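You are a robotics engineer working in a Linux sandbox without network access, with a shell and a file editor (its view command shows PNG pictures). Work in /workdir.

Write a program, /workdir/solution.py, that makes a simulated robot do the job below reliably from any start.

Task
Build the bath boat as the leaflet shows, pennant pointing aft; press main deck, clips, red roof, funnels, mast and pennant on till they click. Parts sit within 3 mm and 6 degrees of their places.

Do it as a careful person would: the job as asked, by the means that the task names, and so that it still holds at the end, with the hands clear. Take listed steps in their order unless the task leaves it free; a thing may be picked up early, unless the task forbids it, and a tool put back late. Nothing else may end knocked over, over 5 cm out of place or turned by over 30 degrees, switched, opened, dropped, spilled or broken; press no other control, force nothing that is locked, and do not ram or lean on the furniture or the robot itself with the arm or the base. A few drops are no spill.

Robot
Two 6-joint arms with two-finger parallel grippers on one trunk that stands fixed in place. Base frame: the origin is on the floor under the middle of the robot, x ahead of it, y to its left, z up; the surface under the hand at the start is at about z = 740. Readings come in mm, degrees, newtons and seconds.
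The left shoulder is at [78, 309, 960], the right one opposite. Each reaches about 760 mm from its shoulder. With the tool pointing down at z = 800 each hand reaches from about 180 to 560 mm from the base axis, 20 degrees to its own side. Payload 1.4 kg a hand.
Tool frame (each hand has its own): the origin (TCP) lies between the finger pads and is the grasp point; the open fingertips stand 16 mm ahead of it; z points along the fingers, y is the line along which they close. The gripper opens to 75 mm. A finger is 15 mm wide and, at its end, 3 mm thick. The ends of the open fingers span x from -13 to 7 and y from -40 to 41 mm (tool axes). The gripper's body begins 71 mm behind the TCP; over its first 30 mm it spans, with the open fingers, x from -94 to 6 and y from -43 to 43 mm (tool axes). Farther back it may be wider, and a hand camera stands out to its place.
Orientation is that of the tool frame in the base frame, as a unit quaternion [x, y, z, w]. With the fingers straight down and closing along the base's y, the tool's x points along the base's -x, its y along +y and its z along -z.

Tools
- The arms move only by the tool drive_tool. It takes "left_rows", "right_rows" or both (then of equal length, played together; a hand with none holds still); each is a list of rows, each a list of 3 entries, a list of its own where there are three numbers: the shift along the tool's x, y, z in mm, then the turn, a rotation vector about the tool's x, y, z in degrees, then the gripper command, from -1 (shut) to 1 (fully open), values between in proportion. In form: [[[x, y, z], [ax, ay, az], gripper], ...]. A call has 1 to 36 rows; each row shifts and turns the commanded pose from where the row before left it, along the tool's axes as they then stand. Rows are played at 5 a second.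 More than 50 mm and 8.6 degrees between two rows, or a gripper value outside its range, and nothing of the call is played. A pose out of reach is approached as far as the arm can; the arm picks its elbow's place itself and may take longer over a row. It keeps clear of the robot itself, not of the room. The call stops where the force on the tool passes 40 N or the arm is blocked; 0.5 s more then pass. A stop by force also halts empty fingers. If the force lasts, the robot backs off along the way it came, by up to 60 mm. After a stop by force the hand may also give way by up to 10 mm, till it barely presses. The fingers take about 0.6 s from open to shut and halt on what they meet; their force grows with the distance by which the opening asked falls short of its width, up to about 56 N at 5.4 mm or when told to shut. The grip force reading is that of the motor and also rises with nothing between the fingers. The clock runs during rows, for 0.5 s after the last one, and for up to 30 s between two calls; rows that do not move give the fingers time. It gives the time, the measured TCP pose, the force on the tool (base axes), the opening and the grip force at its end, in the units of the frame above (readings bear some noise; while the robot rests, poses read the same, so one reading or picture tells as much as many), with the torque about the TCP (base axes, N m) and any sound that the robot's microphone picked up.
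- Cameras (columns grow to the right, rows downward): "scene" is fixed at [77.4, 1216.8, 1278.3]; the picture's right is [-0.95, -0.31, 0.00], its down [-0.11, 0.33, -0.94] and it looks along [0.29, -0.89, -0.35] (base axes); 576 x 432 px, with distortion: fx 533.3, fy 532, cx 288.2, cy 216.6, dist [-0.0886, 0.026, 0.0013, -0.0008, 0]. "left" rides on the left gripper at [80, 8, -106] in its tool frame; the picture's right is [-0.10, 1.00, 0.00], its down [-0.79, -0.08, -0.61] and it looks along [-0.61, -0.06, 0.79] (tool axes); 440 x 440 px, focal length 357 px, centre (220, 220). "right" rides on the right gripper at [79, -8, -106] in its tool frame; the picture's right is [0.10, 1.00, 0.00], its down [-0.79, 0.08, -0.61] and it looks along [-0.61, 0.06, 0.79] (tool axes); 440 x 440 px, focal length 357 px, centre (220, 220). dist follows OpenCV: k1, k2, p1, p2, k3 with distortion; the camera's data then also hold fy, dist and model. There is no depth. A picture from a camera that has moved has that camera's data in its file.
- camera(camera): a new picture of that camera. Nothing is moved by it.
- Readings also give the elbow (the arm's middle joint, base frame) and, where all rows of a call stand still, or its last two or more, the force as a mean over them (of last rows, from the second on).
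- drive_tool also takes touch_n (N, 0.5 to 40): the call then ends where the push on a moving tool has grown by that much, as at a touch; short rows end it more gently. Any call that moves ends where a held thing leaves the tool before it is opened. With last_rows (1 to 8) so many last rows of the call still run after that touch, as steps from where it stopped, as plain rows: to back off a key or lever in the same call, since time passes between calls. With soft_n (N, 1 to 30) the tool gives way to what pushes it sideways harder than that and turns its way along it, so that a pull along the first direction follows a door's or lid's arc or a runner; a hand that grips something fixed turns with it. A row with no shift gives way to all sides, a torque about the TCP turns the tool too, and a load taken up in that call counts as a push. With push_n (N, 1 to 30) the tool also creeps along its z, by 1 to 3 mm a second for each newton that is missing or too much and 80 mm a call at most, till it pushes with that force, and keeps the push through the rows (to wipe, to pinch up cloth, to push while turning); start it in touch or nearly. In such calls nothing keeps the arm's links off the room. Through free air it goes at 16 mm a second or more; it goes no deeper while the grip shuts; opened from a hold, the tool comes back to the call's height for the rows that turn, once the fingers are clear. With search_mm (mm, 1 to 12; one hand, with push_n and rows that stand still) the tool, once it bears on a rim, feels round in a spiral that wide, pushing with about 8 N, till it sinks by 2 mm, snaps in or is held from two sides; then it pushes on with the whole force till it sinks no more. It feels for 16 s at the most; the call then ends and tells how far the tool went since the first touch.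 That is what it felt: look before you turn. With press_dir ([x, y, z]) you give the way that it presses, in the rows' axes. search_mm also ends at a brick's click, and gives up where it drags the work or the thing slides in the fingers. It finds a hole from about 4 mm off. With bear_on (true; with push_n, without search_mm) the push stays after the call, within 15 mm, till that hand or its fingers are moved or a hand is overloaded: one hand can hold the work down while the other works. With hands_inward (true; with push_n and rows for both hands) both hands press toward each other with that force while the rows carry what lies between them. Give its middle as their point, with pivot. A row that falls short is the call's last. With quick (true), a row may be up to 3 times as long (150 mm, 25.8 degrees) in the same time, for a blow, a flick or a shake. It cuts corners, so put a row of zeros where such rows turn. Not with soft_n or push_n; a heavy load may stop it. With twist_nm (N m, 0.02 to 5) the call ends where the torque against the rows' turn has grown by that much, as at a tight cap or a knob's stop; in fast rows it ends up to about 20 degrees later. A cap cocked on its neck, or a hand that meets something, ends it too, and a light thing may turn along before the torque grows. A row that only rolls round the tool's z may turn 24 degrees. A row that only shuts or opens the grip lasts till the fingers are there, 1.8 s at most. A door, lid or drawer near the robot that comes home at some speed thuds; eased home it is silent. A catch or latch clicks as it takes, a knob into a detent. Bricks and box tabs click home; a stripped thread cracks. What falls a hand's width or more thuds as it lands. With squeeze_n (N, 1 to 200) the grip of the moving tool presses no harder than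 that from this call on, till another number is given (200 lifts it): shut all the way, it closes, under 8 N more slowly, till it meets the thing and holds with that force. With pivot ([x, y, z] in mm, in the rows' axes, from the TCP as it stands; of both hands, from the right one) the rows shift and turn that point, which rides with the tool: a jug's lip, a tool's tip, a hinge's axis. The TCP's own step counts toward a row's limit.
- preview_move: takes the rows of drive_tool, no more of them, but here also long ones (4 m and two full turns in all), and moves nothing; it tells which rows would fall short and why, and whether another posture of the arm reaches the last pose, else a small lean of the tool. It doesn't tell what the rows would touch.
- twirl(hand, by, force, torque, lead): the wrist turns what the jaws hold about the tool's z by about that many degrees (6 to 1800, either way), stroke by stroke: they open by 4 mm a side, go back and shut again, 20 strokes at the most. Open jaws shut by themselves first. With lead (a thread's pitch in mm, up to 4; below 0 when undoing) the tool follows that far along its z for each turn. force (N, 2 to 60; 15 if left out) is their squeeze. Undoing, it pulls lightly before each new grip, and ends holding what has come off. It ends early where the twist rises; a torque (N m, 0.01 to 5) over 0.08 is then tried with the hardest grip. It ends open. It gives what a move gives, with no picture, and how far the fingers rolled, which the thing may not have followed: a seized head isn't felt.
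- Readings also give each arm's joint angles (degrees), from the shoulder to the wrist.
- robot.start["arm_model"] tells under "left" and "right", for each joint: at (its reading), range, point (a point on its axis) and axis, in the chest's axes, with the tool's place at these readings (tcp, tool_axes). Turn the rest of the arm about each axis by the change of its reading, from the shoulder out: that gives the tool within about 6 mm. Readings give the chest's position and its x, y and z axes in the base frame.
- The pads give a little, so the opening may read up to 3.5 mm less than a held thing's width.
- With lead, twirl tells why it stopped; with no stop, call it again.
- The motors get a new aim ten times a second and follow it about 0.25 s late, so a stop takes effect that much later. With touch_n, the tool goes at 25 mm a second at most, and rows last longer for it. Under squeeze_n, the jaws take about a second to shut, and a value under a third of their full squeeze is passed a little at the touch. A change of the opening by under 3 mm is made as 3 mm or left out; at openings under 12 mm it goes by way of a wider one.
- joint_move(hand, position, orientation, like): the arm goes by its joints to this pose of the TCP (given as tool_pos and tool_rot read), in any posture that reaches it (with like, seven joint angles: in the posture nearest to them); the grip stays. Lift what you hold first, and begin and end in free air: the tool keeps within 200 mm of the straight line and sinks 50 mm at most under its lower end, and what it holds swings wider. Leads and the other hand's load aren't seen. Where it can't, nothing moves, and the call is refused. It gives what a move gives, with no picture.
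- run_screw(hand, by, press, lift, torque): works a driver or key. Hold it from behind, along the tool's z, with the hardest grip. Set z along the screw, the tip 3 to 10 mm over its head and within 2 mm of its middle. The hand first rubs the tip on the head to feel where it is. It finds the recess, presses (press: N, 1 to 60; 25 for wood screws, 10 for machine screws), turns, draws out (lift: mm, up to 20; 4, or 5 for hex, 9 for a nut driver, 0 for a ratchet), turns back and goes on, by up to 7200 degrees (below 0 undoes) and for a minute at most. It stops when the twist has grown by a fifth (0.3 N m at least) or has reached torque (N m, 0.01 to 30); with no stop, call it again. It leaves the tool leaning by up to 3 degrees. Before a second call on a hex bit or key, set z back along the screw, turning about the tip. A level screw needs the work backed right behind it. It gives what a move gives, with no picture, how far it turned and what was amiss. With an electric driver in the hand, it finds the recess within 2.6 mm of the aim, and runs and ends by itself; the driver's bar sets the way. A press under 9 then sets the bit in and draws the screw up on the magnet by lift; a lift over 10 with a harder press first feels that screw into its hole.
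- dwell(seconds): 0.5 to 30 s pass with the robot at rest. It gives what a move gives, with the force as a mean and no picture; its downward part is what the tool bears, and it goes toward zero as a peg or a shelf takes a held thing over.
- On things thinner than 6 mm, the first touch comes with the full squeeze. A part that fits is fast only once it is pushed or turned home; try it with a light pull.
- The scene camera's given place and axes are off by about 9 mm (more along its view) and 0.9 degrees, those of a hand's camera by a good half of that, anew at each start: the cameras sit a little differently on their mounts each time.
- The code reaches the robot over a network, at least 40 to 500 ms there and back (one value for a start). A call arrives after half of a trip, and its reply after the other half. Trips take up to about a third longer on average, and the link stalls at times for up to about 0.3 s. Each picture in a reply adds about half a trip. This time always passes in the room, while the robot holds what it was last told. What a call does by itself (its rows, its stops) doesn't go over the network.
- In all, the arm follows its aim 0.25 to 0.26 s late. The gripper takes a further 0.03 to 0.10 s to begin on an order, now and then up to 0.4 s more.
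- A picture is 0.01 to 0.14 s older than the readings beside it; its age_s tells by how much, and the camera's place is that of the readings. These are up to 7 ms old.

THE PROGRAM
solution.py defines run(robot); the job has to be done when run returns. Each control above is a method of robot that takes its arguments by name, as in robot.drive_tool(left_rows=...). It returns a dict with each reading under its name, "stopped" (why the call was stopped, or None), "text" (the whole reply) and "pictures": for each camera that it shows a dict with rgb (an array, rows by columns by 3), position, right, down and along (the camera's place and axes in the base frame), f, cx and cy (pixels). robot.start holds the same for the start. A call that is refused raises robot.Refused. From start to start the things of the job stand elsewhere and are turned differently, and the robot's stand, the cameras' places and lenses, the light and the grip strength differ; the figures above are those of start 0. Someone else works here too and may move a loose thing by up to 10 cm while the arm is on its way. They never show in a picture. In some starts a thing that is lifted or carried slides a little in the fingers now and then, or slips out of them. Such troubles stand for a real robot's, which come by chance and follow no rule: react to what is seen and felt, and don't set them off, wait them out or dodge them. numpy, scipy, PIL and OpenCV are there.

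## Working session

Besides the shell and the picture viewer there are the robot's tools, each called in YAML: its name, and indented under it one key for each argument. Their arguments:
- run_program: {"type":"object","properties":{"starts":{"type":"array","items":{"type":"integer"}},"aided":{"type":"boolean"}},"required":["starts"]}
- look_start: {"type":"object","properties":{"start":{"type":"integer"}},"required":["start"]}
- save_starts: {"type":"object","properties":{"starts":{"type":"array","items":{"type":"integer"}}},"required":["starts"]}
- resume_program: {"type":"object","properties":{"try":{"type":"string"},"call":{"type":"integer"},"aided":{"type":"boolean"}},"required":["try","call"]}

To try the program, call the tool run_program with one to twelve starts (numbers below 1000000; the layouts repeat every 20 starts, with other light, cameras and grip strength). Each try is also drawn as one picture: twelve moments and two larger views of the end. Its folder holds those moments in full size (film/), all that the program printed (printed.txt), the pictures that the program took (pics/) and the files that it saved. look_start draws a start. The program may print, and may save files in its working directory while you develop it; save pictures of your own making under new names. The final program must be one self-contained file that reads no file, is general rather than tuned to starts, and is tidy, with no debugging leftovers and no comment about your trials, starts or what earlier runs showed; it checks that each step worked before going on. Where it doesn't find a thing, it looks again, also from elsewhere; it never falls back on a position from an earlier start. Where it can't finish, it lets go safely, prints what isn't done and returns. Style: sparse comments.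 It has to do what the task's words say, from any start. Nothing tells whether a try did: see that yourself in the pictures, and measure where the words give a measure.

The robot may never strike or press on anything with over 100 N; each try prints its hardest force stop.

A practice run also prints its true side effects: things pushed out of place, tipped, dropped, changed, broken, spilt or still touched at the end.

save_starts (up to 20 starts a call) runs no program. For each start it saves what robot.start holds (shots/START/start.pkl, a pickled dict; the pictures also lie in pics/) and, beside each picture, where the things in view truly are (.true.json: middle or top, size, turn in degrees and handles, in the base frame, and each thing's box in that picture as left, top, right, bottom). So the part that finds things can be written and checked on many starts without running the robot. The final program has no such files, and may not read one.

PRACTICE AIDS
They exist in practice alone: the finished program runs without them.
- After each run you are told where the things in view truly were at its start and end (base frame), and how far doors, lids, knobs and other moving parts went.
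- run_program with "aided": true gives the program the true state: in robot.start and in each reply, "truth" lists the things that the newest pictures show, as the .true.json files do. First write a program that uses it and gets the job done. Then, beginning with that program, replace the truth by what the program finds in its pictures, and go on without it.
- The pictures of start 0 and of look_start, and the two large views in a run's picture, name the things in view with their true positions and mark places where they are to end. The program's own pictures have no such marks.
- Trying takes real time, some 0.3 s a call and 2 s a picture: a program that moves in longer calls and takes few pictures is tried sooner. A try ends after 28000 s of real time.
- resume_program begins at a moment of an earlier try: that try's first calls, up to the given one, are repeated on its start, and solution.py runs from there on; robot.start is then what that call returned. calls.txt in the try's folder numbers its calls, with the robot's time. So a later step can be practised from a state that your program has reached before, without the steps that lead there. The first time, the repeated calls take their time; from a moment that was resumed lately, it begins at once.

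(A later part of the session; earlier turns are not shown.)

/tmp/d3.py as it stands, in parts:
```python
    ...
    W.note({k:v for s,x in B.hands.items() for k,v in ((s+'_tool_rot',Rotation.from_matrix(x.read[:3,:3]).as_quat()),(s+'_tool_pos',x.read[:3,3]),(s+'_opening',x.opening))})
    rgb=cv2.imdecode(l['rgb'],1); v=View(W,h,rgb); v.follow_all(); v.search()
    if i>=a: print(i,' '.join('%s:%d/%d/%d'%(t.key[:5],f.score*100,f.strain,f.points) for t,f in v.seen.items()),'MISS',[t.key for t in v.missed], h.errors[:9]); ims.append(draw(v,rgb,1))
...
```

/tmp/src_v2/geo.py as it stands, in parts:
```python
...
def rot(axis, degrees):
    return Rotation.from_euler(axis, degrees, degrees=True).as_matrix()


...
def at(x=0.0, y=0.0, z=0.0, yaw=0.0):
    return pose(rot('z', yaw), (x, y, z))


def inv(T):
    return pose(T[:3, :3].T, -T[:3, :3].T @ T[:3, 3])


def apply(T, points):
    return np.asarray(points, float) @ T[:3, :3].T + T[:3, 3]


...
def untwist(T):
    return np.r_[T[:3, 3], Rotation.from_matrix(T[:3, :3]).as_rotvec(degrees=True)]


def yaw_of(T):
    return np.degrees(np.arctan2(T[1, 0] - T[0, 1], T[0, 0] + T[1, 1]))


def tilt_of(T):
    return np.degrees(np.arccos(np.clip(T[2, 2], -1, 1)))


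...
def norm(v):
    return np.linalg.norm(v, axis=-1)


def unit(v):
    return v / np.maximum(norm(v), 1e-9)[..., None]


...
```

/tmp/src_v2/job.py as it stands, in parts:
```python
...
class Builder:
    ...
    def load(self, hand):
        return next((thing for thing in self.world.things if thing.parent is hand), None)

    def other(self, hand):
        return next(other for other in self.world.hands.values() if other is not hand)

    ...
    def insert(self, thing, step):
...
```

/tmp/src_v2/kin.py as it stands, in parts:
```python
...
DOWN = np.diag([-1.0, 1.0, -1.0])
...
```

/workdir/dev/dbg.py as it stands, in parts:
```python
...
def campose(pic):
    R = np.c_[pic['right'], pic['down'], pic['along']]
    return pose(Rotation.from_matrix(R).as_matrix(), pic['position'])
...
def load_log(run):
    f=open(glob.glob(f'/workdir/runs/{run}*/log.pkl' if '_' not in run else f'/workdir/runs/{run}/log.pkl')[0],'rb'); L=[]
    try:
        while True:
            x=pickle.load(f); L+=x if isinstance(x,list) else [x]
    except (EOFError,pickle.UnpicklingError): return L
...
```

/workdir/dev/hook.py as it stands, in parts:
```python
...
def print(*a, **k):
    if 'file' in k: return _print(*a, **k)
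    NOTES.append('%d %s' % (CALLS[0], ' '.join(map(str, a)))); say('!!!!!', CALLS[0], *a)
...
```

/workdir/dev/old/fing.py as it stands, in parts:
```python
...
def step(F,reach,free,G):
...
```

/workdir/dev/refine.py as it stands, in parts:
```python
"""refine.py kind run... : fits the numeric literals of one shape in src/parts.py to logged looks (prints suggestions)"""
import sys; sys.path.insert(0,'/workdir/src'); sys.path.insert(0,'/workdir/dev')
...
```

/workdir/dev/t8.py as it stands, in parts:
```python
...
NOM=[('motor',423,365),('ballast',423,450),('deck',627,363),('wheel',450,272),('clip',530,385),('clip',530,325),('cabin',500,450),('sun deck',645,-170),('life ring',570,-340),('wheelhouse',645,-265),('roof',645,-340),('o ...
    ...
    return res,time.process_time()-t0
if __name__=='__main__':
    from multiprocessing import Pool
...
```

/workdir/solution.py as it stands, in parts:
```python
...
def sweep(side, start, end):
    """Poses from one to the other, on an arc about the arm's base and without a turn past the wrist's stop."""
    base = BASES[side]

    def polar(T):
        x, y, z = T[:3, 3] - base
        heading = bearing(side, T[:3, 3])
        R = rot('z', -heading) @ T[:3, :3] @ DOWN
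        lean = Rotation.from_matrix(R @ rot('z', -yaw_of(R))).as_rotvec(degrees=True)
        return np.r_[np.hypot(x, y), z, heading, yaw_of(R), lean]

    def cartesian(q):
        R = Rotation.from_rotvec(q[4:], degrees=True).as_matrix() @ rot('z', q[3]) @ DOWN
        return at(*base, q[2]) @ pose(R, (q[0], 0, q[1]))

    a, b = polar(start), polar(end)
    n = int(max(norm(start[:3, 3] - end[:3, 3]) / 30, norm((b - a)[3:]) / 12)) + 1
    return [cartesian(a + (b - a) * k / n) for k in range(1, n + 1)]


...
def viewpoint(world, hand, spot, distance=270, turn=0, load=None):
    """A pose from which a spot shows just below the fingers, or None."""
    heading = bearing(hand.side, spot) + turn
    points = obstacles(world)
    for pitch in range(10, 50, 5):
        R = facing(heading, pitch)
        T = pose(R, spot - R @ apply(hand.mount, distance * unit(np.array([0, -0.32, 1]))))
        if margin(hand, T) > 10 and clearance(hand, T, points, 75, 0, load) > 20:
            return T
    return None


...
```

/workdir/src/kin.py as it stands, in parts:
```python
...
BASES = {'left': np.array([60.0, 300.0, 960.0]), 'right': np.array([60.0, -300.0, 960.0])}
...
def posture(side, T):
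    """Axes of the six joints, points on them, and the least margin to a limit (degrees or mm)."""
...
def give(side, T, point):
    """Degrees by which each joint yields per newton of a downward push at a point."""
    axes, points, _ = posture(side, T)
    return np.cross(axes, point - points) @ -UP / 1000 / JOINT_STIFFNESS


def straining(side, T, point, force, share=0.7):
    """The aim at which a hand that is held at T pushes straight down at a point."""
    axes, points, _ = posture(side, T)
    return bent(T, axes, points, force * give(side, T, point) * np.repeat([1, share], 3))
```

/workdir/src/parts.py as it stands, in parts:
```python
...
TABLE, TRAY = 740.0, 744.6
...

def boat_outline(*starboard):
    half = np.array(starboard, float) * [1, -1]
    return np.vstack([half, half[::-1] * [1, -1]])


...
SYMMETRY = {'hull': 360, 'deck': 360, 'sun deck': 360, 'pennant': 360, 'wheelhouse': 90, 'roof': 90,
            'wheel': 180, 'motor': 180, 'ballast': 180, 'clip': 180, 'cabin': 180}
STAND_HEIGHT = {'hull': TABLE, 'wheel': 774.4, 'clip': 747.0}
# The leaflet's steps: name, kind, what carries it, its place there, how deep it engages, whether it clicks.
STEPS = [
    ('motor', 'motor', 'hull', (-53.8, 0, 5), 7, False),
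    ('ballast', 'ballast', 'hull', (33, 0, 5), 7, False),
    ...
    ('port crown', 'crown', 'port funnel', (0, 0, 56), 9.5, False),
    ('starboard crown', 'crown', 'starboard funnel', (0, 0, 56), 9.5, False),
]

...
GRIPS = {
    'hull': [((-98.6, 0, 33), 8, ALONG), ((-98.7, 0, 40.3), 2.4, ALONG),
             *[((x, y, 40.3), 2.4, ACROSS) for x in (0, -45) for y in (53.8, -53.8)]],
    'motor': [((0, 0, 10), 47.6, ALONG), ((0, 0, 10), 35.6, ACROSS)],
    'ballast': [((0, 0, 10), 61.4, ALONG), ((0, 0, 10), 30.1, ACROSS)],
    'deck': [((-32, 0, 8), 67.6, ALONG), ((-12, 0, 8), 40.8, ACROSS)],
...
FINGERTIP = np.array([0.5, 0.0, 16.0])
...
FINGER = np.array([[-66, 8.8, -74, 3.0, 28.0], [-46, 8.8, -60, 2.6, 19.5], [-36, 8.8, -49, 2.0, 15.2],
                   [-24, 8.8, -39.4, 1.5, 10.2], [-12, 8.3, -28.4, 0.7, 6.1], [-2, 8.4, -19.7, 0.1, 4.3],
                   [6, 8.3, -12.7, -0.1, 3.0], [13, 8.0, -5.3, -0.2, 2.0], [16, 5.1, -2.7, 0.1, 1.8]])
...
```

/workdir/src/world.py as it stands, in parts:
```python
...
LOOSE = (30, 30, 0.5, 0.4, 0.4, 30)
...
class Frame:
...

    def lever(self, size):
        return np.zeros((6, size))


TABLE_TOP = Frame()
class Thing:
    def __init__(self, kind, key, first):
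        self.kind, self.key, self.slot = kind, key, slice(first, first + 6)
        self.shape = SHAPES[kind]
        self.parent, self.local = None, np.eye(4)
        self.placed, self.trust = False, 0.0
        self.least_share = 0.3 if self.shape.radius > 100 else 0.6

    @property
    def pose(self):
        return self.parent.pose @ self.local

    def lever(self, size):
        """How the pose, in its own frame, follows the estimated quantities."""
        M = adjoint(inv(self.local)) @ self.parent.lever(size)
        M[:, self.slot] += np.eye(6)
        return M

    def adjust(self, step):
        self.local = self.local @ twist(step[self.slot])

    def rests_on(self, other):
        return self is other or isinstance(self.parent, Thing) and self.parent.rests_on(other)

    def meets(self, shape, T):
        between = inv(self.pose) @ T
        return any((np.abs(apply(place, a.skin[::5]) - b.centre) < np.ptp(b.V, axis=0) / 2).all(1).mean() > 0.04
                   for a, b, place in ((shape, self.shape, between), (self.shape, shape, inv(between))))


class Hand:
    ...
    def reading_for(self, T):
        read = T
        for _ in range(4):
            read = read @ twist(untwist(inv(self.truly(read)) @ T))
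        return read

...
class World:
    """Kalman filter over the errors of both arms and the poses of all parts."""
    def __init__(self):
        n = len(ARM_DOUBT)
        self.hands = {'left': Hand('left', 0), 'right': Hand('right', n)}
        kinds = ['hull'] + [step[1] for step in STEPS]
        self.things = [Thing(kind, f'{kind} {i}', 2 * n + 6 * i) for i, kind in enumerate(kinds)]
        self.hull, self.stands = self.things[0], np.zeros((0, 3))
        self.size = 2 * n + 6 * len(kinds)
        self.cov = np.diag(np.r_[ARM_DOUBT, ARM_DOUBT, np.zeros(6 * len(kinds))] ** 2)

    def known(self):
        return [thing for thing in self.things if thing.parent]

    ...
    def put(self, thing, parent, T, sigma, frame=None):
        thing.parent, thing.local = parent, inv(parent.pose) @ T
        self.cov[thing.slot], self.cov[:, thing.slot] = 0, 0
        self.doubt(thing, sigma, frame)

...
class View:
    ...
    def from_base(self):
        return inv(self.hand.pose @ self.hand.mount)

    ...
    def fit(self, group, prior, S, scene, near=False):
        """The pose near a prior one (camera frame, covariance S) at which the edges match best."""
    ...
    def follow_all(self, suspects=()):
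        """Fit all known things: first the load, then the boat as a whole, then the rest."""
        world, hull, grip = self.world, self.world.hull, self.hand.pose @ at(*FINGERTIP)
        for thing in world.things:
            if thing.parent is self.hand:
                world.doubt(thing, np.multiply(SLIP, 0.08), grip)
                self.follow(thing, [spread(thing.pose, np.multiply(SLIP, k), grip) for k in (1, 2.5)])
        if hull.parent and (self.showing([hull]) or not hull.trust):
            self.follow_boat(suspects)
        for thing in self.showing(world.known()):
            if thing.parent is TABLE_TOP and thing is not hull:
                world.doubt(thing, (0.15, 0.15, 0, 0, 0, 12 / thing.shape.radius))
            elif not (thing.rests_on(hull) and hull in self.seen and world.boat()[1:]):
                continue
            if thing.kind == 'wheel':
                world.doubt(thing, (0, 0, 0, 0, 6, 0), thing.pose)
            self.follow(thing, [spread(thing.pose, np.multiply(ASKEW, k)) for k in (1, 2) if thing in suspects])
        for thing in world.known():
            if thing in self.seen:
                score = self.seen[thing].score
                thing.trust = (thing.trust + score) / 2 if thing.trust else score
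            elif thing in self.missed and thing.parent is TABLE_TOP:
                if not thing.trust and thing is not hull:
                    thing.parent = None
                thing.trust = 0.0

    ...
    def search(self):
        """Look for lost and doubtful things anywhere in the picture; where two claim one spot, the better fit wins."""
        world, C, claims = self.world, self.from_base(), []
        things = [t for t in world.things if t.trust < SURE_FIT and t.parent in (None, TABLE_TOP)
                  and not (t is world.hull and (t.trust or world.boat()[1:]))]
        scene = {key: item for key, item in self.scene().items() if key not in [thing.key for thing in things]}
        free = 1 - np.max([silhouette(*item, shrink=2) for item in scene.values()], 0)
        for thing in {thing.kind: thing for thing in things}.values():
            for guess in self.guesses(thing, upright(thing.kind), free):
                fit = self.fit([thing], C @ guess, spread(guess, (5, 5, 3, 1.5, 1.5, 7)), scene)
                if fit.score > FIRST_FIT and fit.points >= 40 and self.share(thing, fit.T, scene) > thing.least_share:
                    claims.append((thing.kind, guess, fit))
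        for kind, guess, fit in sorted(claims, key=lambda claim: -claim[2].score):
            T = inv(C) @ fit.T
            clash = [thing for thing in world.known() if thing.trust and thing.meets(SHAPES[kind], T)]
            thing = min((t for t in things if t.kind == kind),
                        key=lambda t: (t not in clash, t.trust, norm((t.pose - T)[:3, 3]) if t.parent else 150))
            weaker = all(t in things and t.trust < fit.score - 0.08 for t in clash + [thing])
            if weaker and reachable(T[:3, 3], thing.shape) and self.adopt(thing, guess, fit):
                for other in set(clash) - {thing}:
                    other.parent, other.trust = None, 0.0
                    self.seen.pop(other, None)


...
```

View /tmp/m.png

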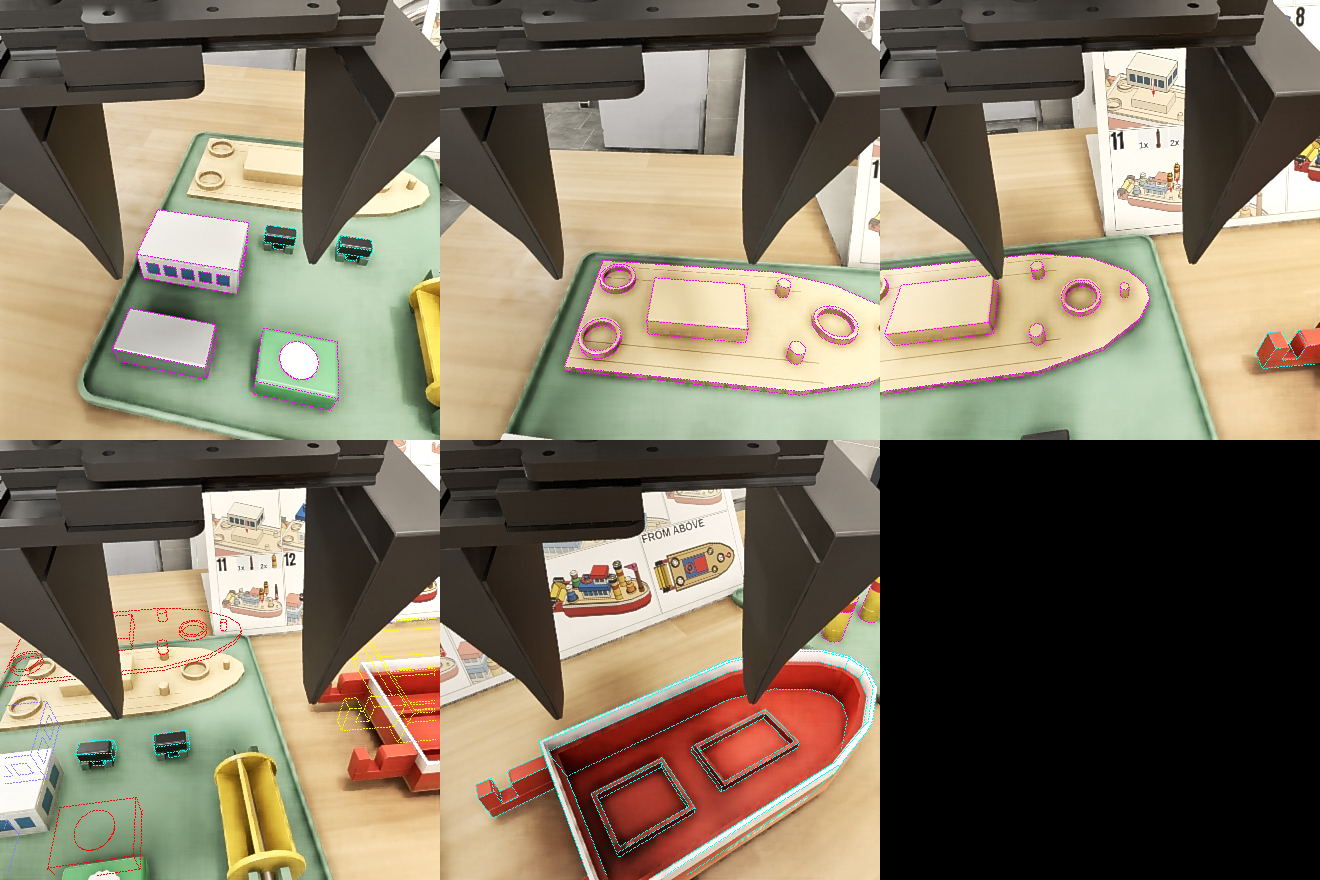

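```bash
cd /workdir; export OMP_NUM_THREADS=1 OPENBLAS_NUM_THREADS=1; ls runs/016_start5/pics | head -30 | tr '\n' ' '; sed -n 28,38p runs/016_start5/calls.txt | cut -c1-200; cat > /tmp/d4.py <<'EOF'
import sys; sys.path.insert(0,'/workdir/src'); sys.path.insert(0,'/workdir/dev')
from dbg import *
import json,os
np.set_printoptions(precision=1,suppress=True,linewidth=200)
for run in sys.argv[1:]:
    L=load_log(run); J=sorted(glob.glob(f'/workdir/runs/{run}/pics/*.json')); J=[j for j in J if 'true' not in j and not os.path.basename(j).startswith('000')]
    print(run,len(L),len(J)); M={}; E=[]
    for i,(l,j) in enumerate(zip(L,J)):
        if 'read' not in l: continue
        d=json.load(open(j)); m=inv(l['read'])@campose(d); M.setdefault(l['side'],m); e=untwist(inv(M[l['side']])@m); E.append(e)
        if norm(e[:3])>1.2 or norm(e[3:])>0.5: print(i,os.path.basename(j),e,d.get('age_s'))
    print(np.abs(E).mean(0))
EOF
python3 /tmp/d4.py 016_start5 016_start1 016_start0 | head -60
```

```text
000_left.json 000_left.png 000_right.json 000_right.png 000_scene.json 000_scene.png 003_left.json 003_left.png 005_left.json 005_left.png 007_left.json 007_left.png 011_right.json 011_right.png 013_right.json 013_right.png 015_right.json 015_right.png 019_right.json 019_right.png 022_right.json 022_right.png 024_right.json 024_right.png 027_right.json 027_right.png 031_left.json 031_left.png 033_left.json 033_left.png 28 40.5 s camera
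29 44.1 s drive_tool
30 44.1 s camera
31 46.3 s drive_tool
32 46.4 s camera
33 52.2 s drive_tool
34 52.3 s camera
35 55.9 s drive_tool
36 56.0 s camera
37 57.2 s drive_tool
38 58.4 s drive_tool
016_start5 160 160
107 394_right.json [ 0.  -1.1 -0.7 -0.1 -0.   0. ] 0.043
126 459_right.json [-0.3 -0.5 -1.1 -0.  -0.   0.1] 0.024
143 523_right.json [ 0.5 -1.1 -0.6 -0.1 -0.1 -0. ] 0.025
145 537_right.json [-0.2 -0.7 -1.  -0.   0.1 -0.1] 0.039
150 549_right.json [ 0.  -0.7 -1.  -0.1 -0.  -0. ] 0.026
[0.2 0.4 0.3 0.1 0.1 0.1]
016_start1 162 162
15 045_left.json [ 1.6 -0.1  0.4 -0.2 -0.1  0.1] 0.026
27 098_left.json [ 1.4 -0.5  0.1 -0.  -0.2  0.1] 0.02
37 135_left.json [ 1.2 -0.4  0.5 -0.1 -0.2  0.2] 0.038
54 210_left.json [ 1.1 -0.6  0.3 -0.1 -0.1  0.1] 0.035
62 238_left.json [ 0.5 -1.8  1.4 -0.1 -0.2  0.1] 0.029
78 312_right.json [ 1.  -0.8  0.7  0.   0.1 -0.1] 0.043
117 456_right.json [ 1.  -0.7  0.4 -0.  -0.  -0.1] 0.038
118 461_right.json [ 1.  -0.3  0.5 -0.  -0.   0. ] 0.016
130 503_right.json [ 1.1 -0.   0.6 -0.1 -0.   0.1] 0.021
131 505_right.json [ 1.1  0.2  1.  -0.1 -0.1  0. ] 0.019
132 509_right.json [ 1.2  0.   0.8 -0.1 -0.1 -0.1] 0.026
133 518_right.json [ 1.1  0.   0.6 -0.  -0.1 -0.1] 0.024
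144 557_right.json [ 1.   0.5  0.8  0.1  0.1 -0.1] 0.038
147 571_right.json [ 1.  -0.4  0.5 -0.1  0.  -0. ] 0.041
[0.6 0.3 0.3 0.  0.1 0.1]
016_start0 157 157
120 501_right.json [-1.4 -0.1  0.3  0.1  0.1 -0.1] 0.04
122 507_right.json [-1.2 -0.3 -0.2  0.1  0.1 -0.1] 0.026
125 516_right.json [-1.4  0.  -0.1  0.1  0.1 -0. ] 0.029
126 521_right.json [-1.4 -0.3 -0.4  0.   0.1 -0. ] 0.025
134 555_right.json [-1.3 -0.1  0.   0.1  0.1 -0. ] 0.033
139 578_right.json [-1.2 -0.6 -0.   0.1  0.1 -0.1] 0.034
148 611_right.json [-1.4 -0.7 -0.2  0.1  0.1 -0. ] 0.025
149 614_right.json [-1.1 -0.6 -0.2  0.1  0.  -0.1] 0.033
[0.4 0.3 0.2 0.1 0.1 0.1]
```

```bash
cd /workdir; ls runs/016_start5/pics | sed -n 26,42p | tr '\n' ' '; for n in 035 037 039; do ls runs/016_start5/pics/${n}*; cat runs/016_start5/pics/${n}_left.json | tr -d ' \n' | cut -c1-500; echo; done; python3 - <<'EOF'
import sys; sys.path.insert(0,'/workdir/src'); sys.path.insert(0,'/workdir/dev')
from dbg import *
np.set_printoptions(precision=2,suppress=True,linewidth=200)
L=load_log('016_start5')
for i in (10,11,12,13,14):
    r=L[i]['read']; print(i,L[i]['call'],r[:3,3],yaw_of(r[:3,:3]@DOWN),180-tilt_of(r),posture('left',r)[2])
L=load_log('016_start1')
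for i in (10,11,12,13,14):
    r=L[i]['read']; print(i,L[i]['call'],r[:3,3],yaw_of(r[:3,:3]@DOWN),180-tilt_of(r),posture('left',r)[2])
EOF
```

```text
027_right.png 031_left.json 031_left.png 033_left.json 033_left.png 036_left.json 036_left.png 039_left.json 039_left.png 042_left.json 042_left.png 044_left.json 044_left.png 048_left.json 048_left.png 055_left.json 055_left.png 

runs/016_start5/pics/039_left.json
runs/016_start5/pics/039_left.png
{"position":[319.0,305.4,972.5],"right":[0.1211,0.9925,0.0144],"down":[0.608,-0.0856,0.7893],"along":[0.7846,-0.0869,-0.6138],"f":356.8,"cx":220.0,"cy":220.0,"age_s":0.031}

10 26 [412.4 419.  884.1] 18.01700748405032 10.414494417693277 38.65414795676888
11 28 [561.  415.5 884.5] 12.808705452768283 19.176708047457225 30.293608688091354
12 30 [569.4 291.5 885.6] -1.153954536761139 13.57023064150573 11.092851944769222
13 32 [421.8 293.2 888.8] -1.5016179414458943 14.271274036787048 43.85219937501509
14 34 [495.1  94.3 887.9] -25.495941648356084 14.155598099942353 27.796777464612816
10 26 [408.6 424.2 892.6] 18.017007484050325 10.204405769457424 36.75814091254696
11 28 [552.7 414.6 890.1] 13.115215445681326 16.806229432920418 26.14302136856861
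12 30 [549.4 294.5 887.6] -1.0417127490039173 16.402426255224242 30.474928797321695
13 32 [409.5 297.4 894.9] -2.072787031329858 11.415175841363265 39.34646601995029
14 34 [483.4 103.9 893.4] -26.032413760787747 12.255627801551839 25.73166867747092ls: cannot access 'runs/016_start5/pics/035*': No such file or directory
cat: runs/016_start5/pics/035_left.json: No such file or directory
ls: cannot access 'runs/016_start5/pics/037*': No such file or directory
cat: runs/016_start5/pics/037_left.json: No such file or directory
```

```bash
cd /workdir; grep -E "MISS\['[^]]*,[^]]*,[^]]*\]" runs/01[456]*/debug.txt | cut -c1-220 | head -30; python3 - <<'EOF'
import sys; sys.path.insert(0,'/workdir/src'); sys.path.insert(0,'/workdir/dev')
from dbg import *
L=load_log('016_start5'); a=cv2.imdecode(L[13]['rgb'],1); b=cv2.imread('runs/016_start5/pics/039_left.png')[...,::-1]
print(np.abs(a.astype(int)-b).mean())
EOF
sed -n 1,45p runs/016_start5/calls.txt | awk '{printf "%s:%s:%s  ", $1,$2,substr($4,1,3)}'; cat runs/016_start5/printed.txt | head -20
```

```text
runs/016_start0/debug.txt: 554 LOOK#144 r funne:54 MISS['deck 3', 'clip 6', 'mast 15', 'orange sailor 12', 'blue sailor 14', 'funnel 16'] slip[ 0.   0.  -0.  -0.   0.1  0. ] rel [-0.4 -0.1 35.6 -0.4  0.   0.1]   1.5s
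runs/016_start0/debug.txt: 556 LOOK#145 r funne:56 MISS['deck 3', 'clip 6', 'mast 15', 'orange sailor 12', 'blue sailor 14', 'funnel 16'] slip[ 0.   0.  -0.  -0.   0.1  0. ] rel [ 0.3  0.1 28.4 -0.1  0.1 -0.2]   1.3s
runs/016_start0/debug.txt: 558 LOOK#146 r funne:57 MISS['deck 3', 'clip 6', 'mast 15', 'orange sailor 12', 'blue sailor 14', 'hull 0', 'funnel 16'] slip[ 0.  0. -0. -0.  0.  0.] rel [ 0.6  0.  28.4 -0.3  0.  -0.1]   1.3s
runs/016_start0/debug.txt: 560 LOOK#147 r funne:57 MISS['deck 3', 'clip 6', 'mast 15', 'orange sailor 12', 'blue sailor 14', 'hull 0', 'funnel 16'] slip[-0.   0.  -0.  -0.  -0.1  0. ] rel [ 1.  -1.9 27.4  0.2 -0.2 -0.1] 
runs/016_start0/debug.txt: 580 LOOK#153 r crown:69 MISS['orange sailor 12', 'blue sailor 14', 'funnel 16'] slip[ 0.   0.  -0.1  0.2 -0.4 -0. ] rel [-0.8 -0.1 25.9  0.5  0.3  0.1]   1.3s
runs/016_start0/debug.txt: 582 LOOK#154 r crown:69 MISS['orange sailor 12', 'blue sailor 14', 'funnel 16'] slip[ 0.  -0.  -0.   0.1 -0.3 -0. ] rel [ 0.3 -0.2 28.7  0.3  0.3  0.1]   1.4s
runs/016_start0/debug.txt: 584 LOOK#155 r crown:70 MISS['orange sailor 12', 'blue sailor 14', 'funnel 16'] slip[-0.  -0.  -0.   0.  -0.1  0. ] rel [ 0.7 -0.3 28.1  0.1  0.2 -0.3]   1.3s
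runs/016_start0/debug.txt: 586 LOOK#156 r crown:67 MISS['orange sailor 12', 'blue sailor 14', 'funnel 16'] slip[ 0.  -0.  -0.  -0.  -0.1  0. ] rel [-0.7 -0.6 27.6 -0.1 -0.1  0.1]   1.2s
runs/016_start2/debug.txt: 178 LOOK#53 l wheel:71 MISS['motor 1', 'deck 3', 'clip 5'] slip[ 0.   0.  -0.2  0.1 -0.3 -0. ] rel [-2.9 -4.  29.7 -0.7  0.6 -0.1]   0.7s
runs/016_start2/debug.txt: 181 LOOK#54 l wheel:44 MISS['motor 1', 'deck 3', 'hull 0']   FOUND['wheel 4'] MOVED['wheel 4[12.2 20.  -0. ]'] 0.6s
runs/016_start2/debug.txt: 303 LOOK#83 l clip:68 MISS['clip 5', 'deck 3', 'hull 0', 'wheel 4']   FOUND['clip 6'] MOVED['clip 6[ 26.    4.5   2.4]'] 1.7s
runs/016_start2/debug.txt: 358 LOOK#101 r orang:56 hull:38 MISS['deck 3', 'clip 6', 'wheel 4', 'clip 5', 'motor 1'] slip[ 0.2 -0.  -0.1  0.1  0.3  0. ]    1.3s
runs/016_start2/debug.txt: 360 LOOK#102 r orang:59 MISS['deck 3', 'clip 6', 'wheel 4', 'clip 5', 'motor 1'] slip[ 0.1 -0.   0.1  0.   0.2  0. ]    1.2s
runs/016_start2/debug.txt: 364 LOOK#103 r orang:64 hull:42 MISS['deck 3', 'clip 6', 'wheel 4', 'clip 5', 'motor 1'] slip[ 0.1  0.   0.1  0.   0.2 -0.1]    1.2s
runs/016_start2/debug.txt: 369 LOOK#104 r hull:46 deck:45 blue:47 MISS['clip 6', 'wheel 4', 'orange sailor 12', 'green sailor 13', 'motor 1'] slip[-0.  0. -0.  0.  0. -0.]    1.3s
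runs/016_start4/debug.txt: 198 LOOK#61 r funne:99 crown:84 green:78 MISS['clip 5', 'orange sailor 12', 'clip 6'] slip[-0. -0. -0.  0.  0.  0.]    1.0s
runs/016_start5/debug.txt:  32 LOOK#13 l clip:65 MISS['deck 3', 'clip 6', 'motor 1', 'hull 0']    MOVED['clip 5[-45.3  -7.7   0. ]'] 3.4s
0.0
1:1.6:dri  2:2.7:dri  3:2.8:cam  4:3.8:dri  5:3.9:cam  6:4.9:dri  7:5.0:cam  8:7.8:dri  9:9.0:dri  10:9.1:cam  11:10.1:dri  12:10.1:cam  13:11.2:dri  14:11.2:cam  15:13.4:dri  16:15.3:dri  17:15.4:cam  18:20.3:dri  19:20.4:cam  20:24.4:dri  21:24.4:cam  22:28.6:dri  23:28.6:cam  24:33.5:dri  25:35.5:dri  26:35.5:cam  27:40.4:dri  28:40.5:cam  29:44.1:dri  30:44.1:cam  31:46.3:dri  32:46.4:cam  33:52.2:dri  34:52.3:cam  35:55.9:dri  36:56.0:cam  37:57.2:dri  38:58.4:dri  39:58.4:cam  40:59.5:dri  41:61.1:dri  42:64.3:dri  43:65.7:dri  44:66.8:dri  45:66.9:cam  47 moved ['clip 5[ 45.2   2.5   0. ]']
365 off green sailor [ 1.  -0.2 -1.9  0.2  0.8  0. ]
388 off blue sailor [ 2.   1.1 -0.5 -0.5 -0.2 -0.4]
499 slip crown [ 0.4  0.1 -1.   0.2  2.3  0. ]
named 21 calls 535 looks 160 real 19:59:27 855 cpu 98
```

```bash
cd /workdir; export OMP_NUM_THREADS=1 OPENBLAS_NUM_THREADS=1; python3 /tmp/d3.py 016_start4 6 9 | grep -E "funnel|^[0-9]" | cut -c1-250;  python3 /tmp/d3.py 015_start35 6 9 | grep -E "funnel|^[0-9]" | cut -c1-250; python3 /tmp/d3.py 016_start2 10 13 | grep -E "clip|^[0-9]" | cut -c1-250
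```

```text
     funnel 16 hand [-0.5  0.  -0.4 -0.  -0.1 -0. ] thing [-0.3  0.6 -0.   0.   0.1  0. ] [ 582.8 -158.5  744.6]
     funnel 17 hand [-0.1  0.   0.   0.   0.   0. ] thing [ 0.8 -1.6  0.   0.   0.  -0. ] [ 583.7 -158.3  744.6]
6 mast :91/0/129 penna:89/0/114 orang:81/2/213 funne:93/0/148 crown:92/0/96 blue :77/0/204 life :90/0/146 funne:87/0/41 clip :62/0/53 roof :95/0/87 clip :59/0/75 wheel:89/0/87 MISS [] [-0.  -0.4 -0.2 -2.  -0.5 -0.  -3.7 -0.  -0.1]
7 mast :88/7/153 wheel:84/0/182 roof :95/0/127 life :85/1/274 sun d:80/0/252 MISS [] [-0.4 -0.4 -0.3 -2.5 -1.3 -3.4 -3.4 -0.8  1.7]
     funnel 17 hand [-0.1 -0.  -0.1  0.   0.   0. ] thing [ 0.2  0.3 -0.   0.  -0.  -0. ] [ 578.4 -152.1  744.6]
8 sun d:85/1/270 mast :86/0/156 wheel:93/0/198 funne:88/0/201 roof :89/0/86 MISS [] [-0.4 -0.3 -0.5 -2.6 -1.3 -3.1 -4.8 -0.8  1.8]
     funnel 16 hand [ 0.1  0.  -0.1 -0.   0.   0. ] thing [ 0.1 -0.1  0.   0.  -0.   0. ] [ 577.9 -151.9  744.6]
     funnel 17 hand [-0. -0.  0.  0. -0.  0.] thing [-0.1  0.1 -0.   0.   0.   0. ] [ 577.8 -152.1  744.5]
9 sun d:75/1/200 mast :93/0/58 orang:79/0/209 penna:92/0/138 funne:95/0/30 funne:87/0/88 roof :94/0/76 crown:89/0/44 clip :56/0/53 blue :74/0/24 life :90/0/83 crown:98/0/36 hull :83/0/207 green:81/0/195 MISS [] [-0.5 -0.3 -0.3 -2.6 -1.3 -3.  -5.2 -1.
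     funnel 16 hand [ 1.2 -0.3 -0.4  0.2  0.5 -0. ] thing [ 1.2 -3.5  0.   0.   0.   0. ] [ 570.2 -152.3  744.6]
     funnel 17 hand [ 0.2 -0.2 -0.2  0.1  0.  -0. ] thing [-0.3  0.5 -0.   0.   0.1  0. ] [ 565.3 -154.7  744.6]
6 penna:90/0/107 mast :90/0/115 funne:86/0/144 crown:92/0/96 life :88/0/148 funne:88/0/145 orang:72/0/205 balla:52/0/65 blue :72/0/187 roof :94/0/89 clip :47/0/49 MISS [] [ 0.   0.1 -0.   2.9  1.4 -0.3  3.6  0.2  0.8]
7 mast :88/0/150 roof :96/0/132 life :81/0/288 sun d:83/0/221 wheel:95/0/90 MISS ['ballast 2'] [ 0.1 -0.1  0.   2.8  1.4 -0.2  4.1  0.2  1.6]
     funnel 17 hand [ 0.1  0.3 -0.2  0.1  0.  -0. ] thing [ 0.6 -0.4  0.1  0.   0.  -0. ] [ 562.6 -157.5  744.6]
     funnel 16 hand [ 0.1 -0.  -0.1 -0.   0.   0. ] thing [ 0.1  0.  -0.   0.1 -0.  -0. ] [ 562.6 -157.6  744.5]
8 sun d:85/1/273 mast :80/0/136 wheel:80/0/194 funne:88/1/79 funne:86/0/56 roof :87/0/77 MISS [] [ 0.1  0.  -0.1  3.   1.4  0.1  4.1  0.2  1. ]
     funnel 17 hand [ 0.1 -0.  -0.   0.   0.  -0. ] thing [-0.1  0.1 -0.   0.1  0.  -0. ] [ 562.4 -157.5  744.7]
     funnel 16 hand [-0.  0.  0. -0. -0. -0.] thing [-0.2  0.1 -0.   0.   0.  -0. ] [ 562.5 -157.4  744.5]
9 sun d:76/3/218 mast :95/0/106 orang:75/0/223 penna:88/0/124 funne:89/0/112 funne:84/0/70 crown:82/0/105 roof :89/0/66 life :82/0/50 crown:97/0/46 green:72/0/199 MISS ['clip 5'] [ 0.1 -0.2  0.2  3.   1.6  0.4  5.8  0.2  1. ]
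     clip 6 hand [ 0.2  0.1 -0.1 -0.   0.1  0. ] thing [-0.1 -0.4  0.   0.  -0.   2.3] [541.5 333.3 747. ]
     clip 5 hand [ 0.2 -0.  -0.  -0.   0.1 -0. ] thing [ 0.1 -0.   0.   0.   0.  -4.7] [541.2 392.4 747. ]
10 motor:79/0/275 clip :76/0/78 balla:70/0/218 clip :78/0/71 cabin:63/2/369 deck :58/0/289 MISS [] [ 0.   0.1 -0.   1.5  1.1 -0.6  2.3  0.2  0.4]
     clip 5 hand [ 1.   0.1 -0.3 -0.   0.1 -0.1] thing [-0.2 -1.4  0.1  0.  -0.   0.8] [535.1 389.2 747.1]
     clip 6 hand [-0.1 -0.1 -0.1  0.   0.  -0. ] thing [ 0.   0.4 -0.1  0.  -0.   0.7] [534.1 328.2 746.9]
     clip 6 hand [ 0. -0. -0.  0.  0. -0.] thing [ 0.1 -0.   0.   0.   0.  -0.1] [534.  328.7 747. ]
11 deck :54/1/480 cabin:60/3/75 clip :75/0/114 clip :81/0/69 MISS [] [ 0.1  0.2 -0.6  2.   1.2  0.7  2.7  0.2  0.8]
     clip 5 hand [ 0.  -0.  -0.1 -0.   0.  -0. ] thing [ 0.   0.  -0.  -0.   0.   0.2] [535.  389.5 747.1]
12 deck :54/0/381 clip :48/0/33 MISS [] [ 0.1  0.2 -0.7  2.2  1.1  1.6  3.4  0.2  0.7]
     clip 6 hand [ 0. -0. -0.  0.  0.  0.] thing [0.  0.7 0.  0.  0.  4.8] [533.  324.3 747. ]
     clip 5 hand [ 0.  0. -0. -0.  0. -0.] thing [ 0.2 -0.3 -0.   0.  -0.  -3.8] [527.9 380.1 747. ]
13 deck :62/1/247 motor:84/0/315 clip :77/0/83 wheel:64/0/385 clip :55/0/51 MISS [] [ 0.1  0.5 -0.5  2.7  1.1  1.3  4.6  0.3 -0.4]
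```

```bash
cd /workdir; cp -r src /tmp/src_v3; python3 - <<'EOF'
p='src/world.py'; s=open(p).read()
s=s.replace("""            T = inv(C) @ fit.T
            clash""","""            T = inv(self.from_base()) @ fit.T
            clash""")
s=s.replace("""for k in (1, 2) if thing in suspects])
        for thing in world.known():
""","""for k in (1, 2) if thing in suspects])

    def rate(self):
        \"\"\"Trust a thing as far as it fits; one that is missed twice is forgotten.\"\"\"
        for thing in self.world.known():
""")
s=s.replace("if not thing.trust and thing is not hull:\n                    thing.parent = None","if not thing.trust and thing is not self.world.hull:\n                    thing.parent = None")
s=s.replace("""    def lever(self, size):
        \"\"\"How the pose""","""    @property
    def centre(self):
        return apply(self.pose, self.shape.centre)

    def lever(self, size):
        \"\"\"How the pose""")
s=s.replace("self.parent, self.local = None, np.eye(4)\n","self.parent, self.local, self.home = None, np.eye(4), None\n")
open(p,'w').write(s)
for p in ('dev/t8.py','/tmp/d3.py'):
    s=open(p).read().replace('v.follow_all(); v.search()','v.follow_all(); v.rate(); v.search()'); open(p,'w').write(s)
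p='src/parts.py'; s=open(p).read()
s=s.replace("""STEPS = [
""","""Step = namedtuple('Step', 'name kind base place depth clicks')
STEPS = [Step(*step) for step in (
""").replace("""    ('starboard crown', 'crown', 'starboard funnel', (0, 0, 56), 9.5, False),
]""","""    ('starboard crown', 'crown', 'starboard funnel', (0, 0, 56), 9.5, False),
)]""")
open(p,'w').write(s)
p='src/geo.py'; s=open(p).read()
s='from collections import namedtuple\n'+s
open(p,'w').write(s)
p='src/world.py'; s=open(p).read()
s=s.replace("[step[1] for step in STEPS]","[step.kind for step in STEPS]")
open(p,'w').write(s)
EOF
cat > src/plan.py <<'EOF'
from world import *


def raised(T, by):
    return pose(p=(0, 0, by)) @ T


def facing(heading, pitch):
    return rot('z', heading) @ rot('y', -pitch) @ DOWN


def box_gap(points, low, high):
    return np.maximum(np.subtract(low, points), np.subtract(points, high)).max(1)


def lowest(hand, T, opening=75, load=None):
    """Height of the lowest point of the gripper at pose T, and of its load."""
    corners = np.array([[5.1, 3, 16], [-2.7, 3, 16], [8, 4, 13], [-94, 30, -60], [12, 30, -60]]) + [0, opening / 2, 0]
    lens = apply(hand.mount, list(product((-26, 26), (-26, 26), (-30, 5))))
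    carried = [apply(load.local, load.shape.V)] if load else []
    return apply(T, np.vstack([corners, corners * [1, -1, 1], lens, *carried]))[:, 2].min()


def clearance(hand, T, points, opening, closed):
    """Least distance to the points and to the table, as the fingers at pose T close from one opening to another."""
    floor = lowest(hand, T, opening)
    gaps, p = [floor - TRAY], apply(inv(T), points[points[:, 2] > floor - 30])
    if len(p):
        x, y, z = p[:, 0], np.abs(p[:, 1]), p[:, 2]
        far, outer = np.interp(z, FINGER[:, 0], FINGER[:, 2]), np.interp(z, FINGER[:, 0], FINGER[:, 4])
        fingers = z - 16, x - 8.5, (far - x) * 0.74, closed / 2 - y, (y - opening / 2 - outer) * 0.95
        gaps.append(np.max(fingers, 0).min())
        gaps.append(box_gap(p, (-94, -65, -200), (12, 65, -60)).min())
        gaps.append(box_gap(apply(inv(hand.mount), p), (-26, -26, -30), (26, 26, 5)).min())
    return min(gaps)


def obstacles(world, near, without=()):
    things = [t for t in world.known() if t not in without and not isinstance(t.parent, Hand)]
    points = np.vstack([world.stands] + [apply(t.pose, t.shape.skin) for t in things])
    return points[norm(points - near[:3, 3]) < 190]


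def ceiling(world, way):
    """A height above all that stands near a way or might have been pushed onto it."""
    tops, spots = [TRAY + (50 if all(thing.trust for thing in world.things) else 90)], np.array(way)[:, :2, 3]
    for thing in world.known():
        if not isinstance(thing.parent, Hand) and norm(spots - thing.centre[:2]).min() < 170 + thing.shape.radius:
            tops.append(apply(thing.pose, thing.shape.V)[:, 2].max())
    return max(tops) + 12


def margin(hand, T):
    return posture(hand.side, hand.reading_for(T))[2]


def bearing(side, point):
    x, y = np.subtract(point[:2], BASES[side][:2])
    return np.degrees(np.arctan2(y, x))


def sweep(side, start, end):
    """Poses from one to the other, on an arc about the arm's base and without a turn past the wrist's stop."""
    base = BASES[side]

    def polar(T):
        x, y, z = T[:3, 3] - base
        heading = bearing(side, T[:3, 3])
        R = rot('z', -heading) @ T[:3, :3] @ DOWN
        lean = Rotation.from_matrix(R @ rot('z', -yaw_of(R))).as_rotvec(degrees=True)
        return np.r_[np.hypot(x, y), z, heading, yaw_of(R), lean]

    def cartesian(q):
        R = Rotation.from_rotvec(q[4:], degrees=True).as_matrix() @ rot('z', q[3]) @ DOWN
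        return at(*base, q[2]) @ pose(R, (q[0], 0, q[1]))

    a, b = polar(start), polar(end)
    n = int(max(norm(start[:3, 3] - end[:3, 3]) / 30, norm((b - a)[3:]) / 12)) + 1
    return [cartesian(a + (b - a) * k / n) for k in range(1, n + 1)]


def above(hand, T, height, load=None):
    """The pose, raised till hand and load are above a height and leaned about the fingertips as the arm needs."""
    tip, best = apply(T, FINGERTIP), (-np.inf, T)
    heading = rot('z', bearing(hand.side, tip))
    for lean in (0, 4, -4, 8, -8, 14, -14, 20, 28, 36, 45):
        R = heading @ rot('y', -lean) @ heading.T
        leaned = pose(R, tip - R @ tip) @ T
        leaned = raised(leaned, max(height - lowest(hand, leaned, hand.opening if load else 75, load), 0))
        best = max(best, (margin(hand, leaned), leaned), key=lambda option: option[0])
        if best[0] > 4:
            break
    return best[1]


def route(world, hand, goal, load=None):
    """Straight up, over everything, and down to the goal."""
    way = [hand.pose, *sweep(hand.side, hand.pose, goal)]
    height = ceiling(world, way)
    path = [above(hand, T, height, load) for T in way]
    climb = [raised(hand.pose, 30)] if path[0][2, 3] > hand.pose[2, 3] + 40 else []
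    return [*climb, *path, goal] if path[-1][2, 3] > goal[2, 3] + 3 else [*climb, *path[:-1], goal]


def viewpoint(world, hand, spot, distance, turn=0):
    """A pose from which a spot shows just below the fingers, or None."""
    for farther, pitch in product((0, 30, 60, 90), range(10, 50, 5)):
        R = facing(bearing(hand.side, spot) + turn, pitch)
        T = pose(R, spot - R @ apply(hand.mount, (distance + farther) * unit(np.array([0, -0.32, 1]))))
        if margin(hand, T) > 10 and lowest(hand, T) > ceiling(world, [T]):
            return T
    return None


class Grasp:
    def __init__(self, hand, hold, width, spin, cost):
        self.hand, self.hold, self.width, self.spin, self.cost = hand, hold, width, spin, cost
        self.opening, self.reading = min(width + 14, 75), 0.0

    def resembles(self, other):
        return self.hand is other.hand and norm(untwist(inv(self.hold) @ other.hold)) < 12


def plan_grasp(world, hands, thing, goal, spins=(0,), pressing=False, failed=()):
    """The best way for one of the hands to hold a thing both where it is and where it is to go."""
    riders = [other for other in world.known() if other.rests_on(thing)]
    others = obstacles(world, thing.pose, [thing]), obstacles(world, goal, riders)
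    options = []
    for rank, (point, width, headings) in enumerate(GRIPS[thing.kind]):
        for heading, pitch, hand in product(headings, range(-5, 50, 5), hands):
            R = facing(heading, pitch)
            hold = pose(R, point - R @ FINGERTIP)
            room = posture(hand.side, thing.pose @ hold)[2]
            for spin in spins if room > 0 else ():
                T = goal @ at(yaw=spin) @ hold
                least = min(room, posture(hand.side, T)[2])
                if least > 0:
                    cost = min(rank, 1) + abs(pitch - 8) / 15 + 75 / (least + 4) + 2 * bool(spin) + abs(spin) / 60
                    cost += pressing * 4 * np.abs(give(hand.side, T, goal[:3, 3])[3:]).sum()
                    options.append(Grasp(hand, hold, width, spin, cost))
    best = None
    for grasp in sorted(options, key=lambda grasp: grasp.cost):
        if best and grasp.cost > best.cost:
            break
        hand, tools = grasp.hand, (thing.pose @ grasp.hold, goal @ at(yaw=grasp.spin) @ grasp.hold)
        if min(margin(hand, raised(T, by)) for T in tools for by in (0, 45)) < 5:
            continue
        if pressing and margin(hand, straining(hand.side, tools[1], goal[:3, 3], 30)) < 2:
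            grasp.cost += 3
        grasp.gap = min(clearance(hand, raised(T, by), points, grasp.opening, grasp.width - 3) + 5 * (by > 0)
                        for T, points in zip(tools, others) for by in (0, 20))
        grasp.cost += 0.6 * max(6 - grasp.gap, 0) + 2 * sum(map(grasp.resembles, failed))
        if grasp.gap > 0.5 and (best is None or grasp.cost < best.cost):
            best = grasp
    return best
EOF
cat > dev/berth.py <<'EOF'
"""berth.py x,y,yaw ... : planner costs for all steps on the nominal layout"""
import sys; sys.path.insert(0,'/workdir/src'); sys.path.insert(0,'/workdir/dev')
from plan import *
from t8 import NOM
import time
np.set_printoptions(precision=0,suppress=True,linewidth=200)
def fresh(H,dx=0,dy=0):
    W=World()
    for h in W.hands.values():
        s=1 if h.side=='left' else -1
        h.mount=pose(Rotation.from_matrix(np.c_[[-.1*s,1,0],[-.79,-.08*s,-.61],[-.61,-.06*s,.79]]).as_matrix(),(80,8*s,-106))
    W.put(W.hull,TABLE_TOP,H,LOOSE); W.hull.trust=1
    for k,x,y in NOM:
        t=next(t for t in W.things if t.kind==k and not t.parent); W.put(t,TABLE_TOP,at(x+dx,y+dy,STAND_HEIGHT.get(k,TRAY),-90),LOOSE); t.trust=1
    return W
def one(a):
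    x,y,yaw,dx,dy=a; W=fresh(at(x,y,TABLE,yaw),dx,dy); named={'hull':W.hull}; out=[]
    for st,t in zip(STEPS,W.things[1:]):
        goal=named[st.base].pose@at(*st.place); spins=(0,) if st.kind in SYMMETRY or 'sailor' in st.kind else (0,30,-30,60,-60)
        g=plan_grasp(W,W.hands.values(),t,goal,spins,st.clicks)
        out.append((st.name,g and (g.cost,g.hand.side[0],round(180-tilt_of(g.hold)),round(yaw_of((goal@at(yaw=g.spin)@g.hold)[:3,:3]@DOWN)),g.spin,g.gap,min(margin(g.hand,T@g.hold) for T in (t.pose,goal@at(yaw=g.spin))),25*give(g.hand.side,goal@at(yaw=g.spin)@g.hold,goal[:3,3])[3:])))
        W.put(t,named[st.base],goal,LOOSE); named[st.name]=t
    return out
if __name__=='__main__':
    from multiprocessing import Pool
    A=[(list(map(float,a.split(',')))+[0,0])[:5] for a in sys.argv[1:] if a!='v']
    for a,out in zip(A,Pool(2).map(one,A)):
        print(a,'total %.1f'%sum(g[0] if g else 20 for _,g in out),' '.join('%s:%s'%(n.replace('starboard ','s').replace('port ','p')[:5],'%.0f'%g[0] if g else 'NONE') for n,g in out))
        if 'v' in sys.argv:
            for n,g in out: print('   %-17s'%n,g and 'cost %.1f %s pitch %d yaw %d spin %d gap %.1f margin %.0f give %s'%g)
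EOF
export OMP_NUM_THREADS=1 OPENBLAS_NUM_THREADS=1; time python3 dev/berth.py 325,15,-90 345,15,-90 345,40,-90 365,40,-90 345,40,-100 345,40,-80 330,40,-90 330,-10,-90 385,55,-90 420,55,-90
```

```text
[325.0, 15.0, -90.0, 0, 0] total 108.6 motor:4 balla:4 deck:12 wheel:2 pclip:6 sclip:7 cabin:7 sun d:10 life :5 wheel:8 roof:9 orang:3 green:4 blue :4 mast:3 pfunn:6 sfunn:5 penna:4 pcrow:4 scrow:4
[345.0, 15.0, -90.0, 0, 0] total 97.4 motor:4 balla:4 deck:5 wheel:1 pclip:6 sclip:7 cabin:7 sun d:6 life :5 wheel:7 roof:9 orang:3 green:5 blue :4 mast:3 pfunn:6 sfunn:5 penna:4 pcrow:4 scrow:4
[345.0, 40.0, -90.0, 0, 0] total 98.2 motor:4 balla:4 deck:5 wheel:1 pclip:6 sclip:7 cabin:7 sun d:6 life :5 wheel:7 roof:9 orang:3 green:5 blue :4 mast:3 pfunn:6 sfunn:5 penna:4 pcrow:4 scrow:4
[365.0, 40.0, -90.0, 0, 0] total 95.2 motor:4 balla:4 deck:5 wheel:1 pclip:6 sclip:5 cabin:7 sun d:5 life :5 wheel:6 roof:8 orang:3 green:5 blue :5 mast:3 pfunn:6 sfunn:5 penna:4 pcrow:4 scrow:4
[345.0, 40.0, -100.0, 0, 0] total 96.3 motor:4 balla:4 deck:6 wheel:1 pclip:6 sclip:5 cabin:7 sun d:6 life :5 wheel:7 roof:8 orang:3 green:5 blue :5 mast:3 pfunn:6 sfunn:5 penna:4 pcrow:4 scrow:4
[345.0, 40.0, -80.0, 0, 0] total 98.3 motor:4 balla:4 deck:5 wheel:2 pclip:6 sclip:7 cabin:7 sun d:5 life :5 wheel:6 roof:9 orang:3 green:5 blue :4 mast:3 pfunn:6 sfunn:5 penna:4 pcrow:4 scrow:4
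[330.0, 40.0, -90.0, 0, 0] total 107.0 motor:4 balla:4 deck:10 wheel:2 pclip:6 sclip:7 cabin:7 sun d:9 life :5 wheel:8 roof:9 orang:3 green:5 blue :4 mast:3 pfunn:6 sfunn:5 penna:4 pcrow:4 scrow:4
[330.0, -10.0, -90.0, 0, 0] total 105.9 motor:4 balla:4 deck:10 wheel:2 pclip:6 sclip:7 cabin:7 sun d:9 life :5 wheel:8 roof:9 orang:3 green:4 blue :4 mast:3 pfunn:6 sfunn:5 penna:4 pcrow:4 scrow:4
[385.0, 55.0, -90.0, 0, 0] total 97.4 motor:4 balla:4 deck:5 wheel:1 pclip:6 sclip:4 cabin:7 sun d:5 life :6 wheel:6 roof:8 orang:3 green:6 blue :5 mast:3 pfunn:6 sfunn:5 penna:4 pcrow:5 scrow:4
[420.0, 55.0, -90.0, 0, 0] total 105.5 motor:4 balla:4 deck:5 wheel:1 pclip:6 sclip:4 cabin:7 sun d:5 life :9 wheel:6 roof:8 orang:4 green:8 blue :7 mast:3 pfunn:6 sfunn:5 penna:5 pcrow:5 scrow:4
real	1m1.287s
user	1m40.631s
sys	0m0.125s
```

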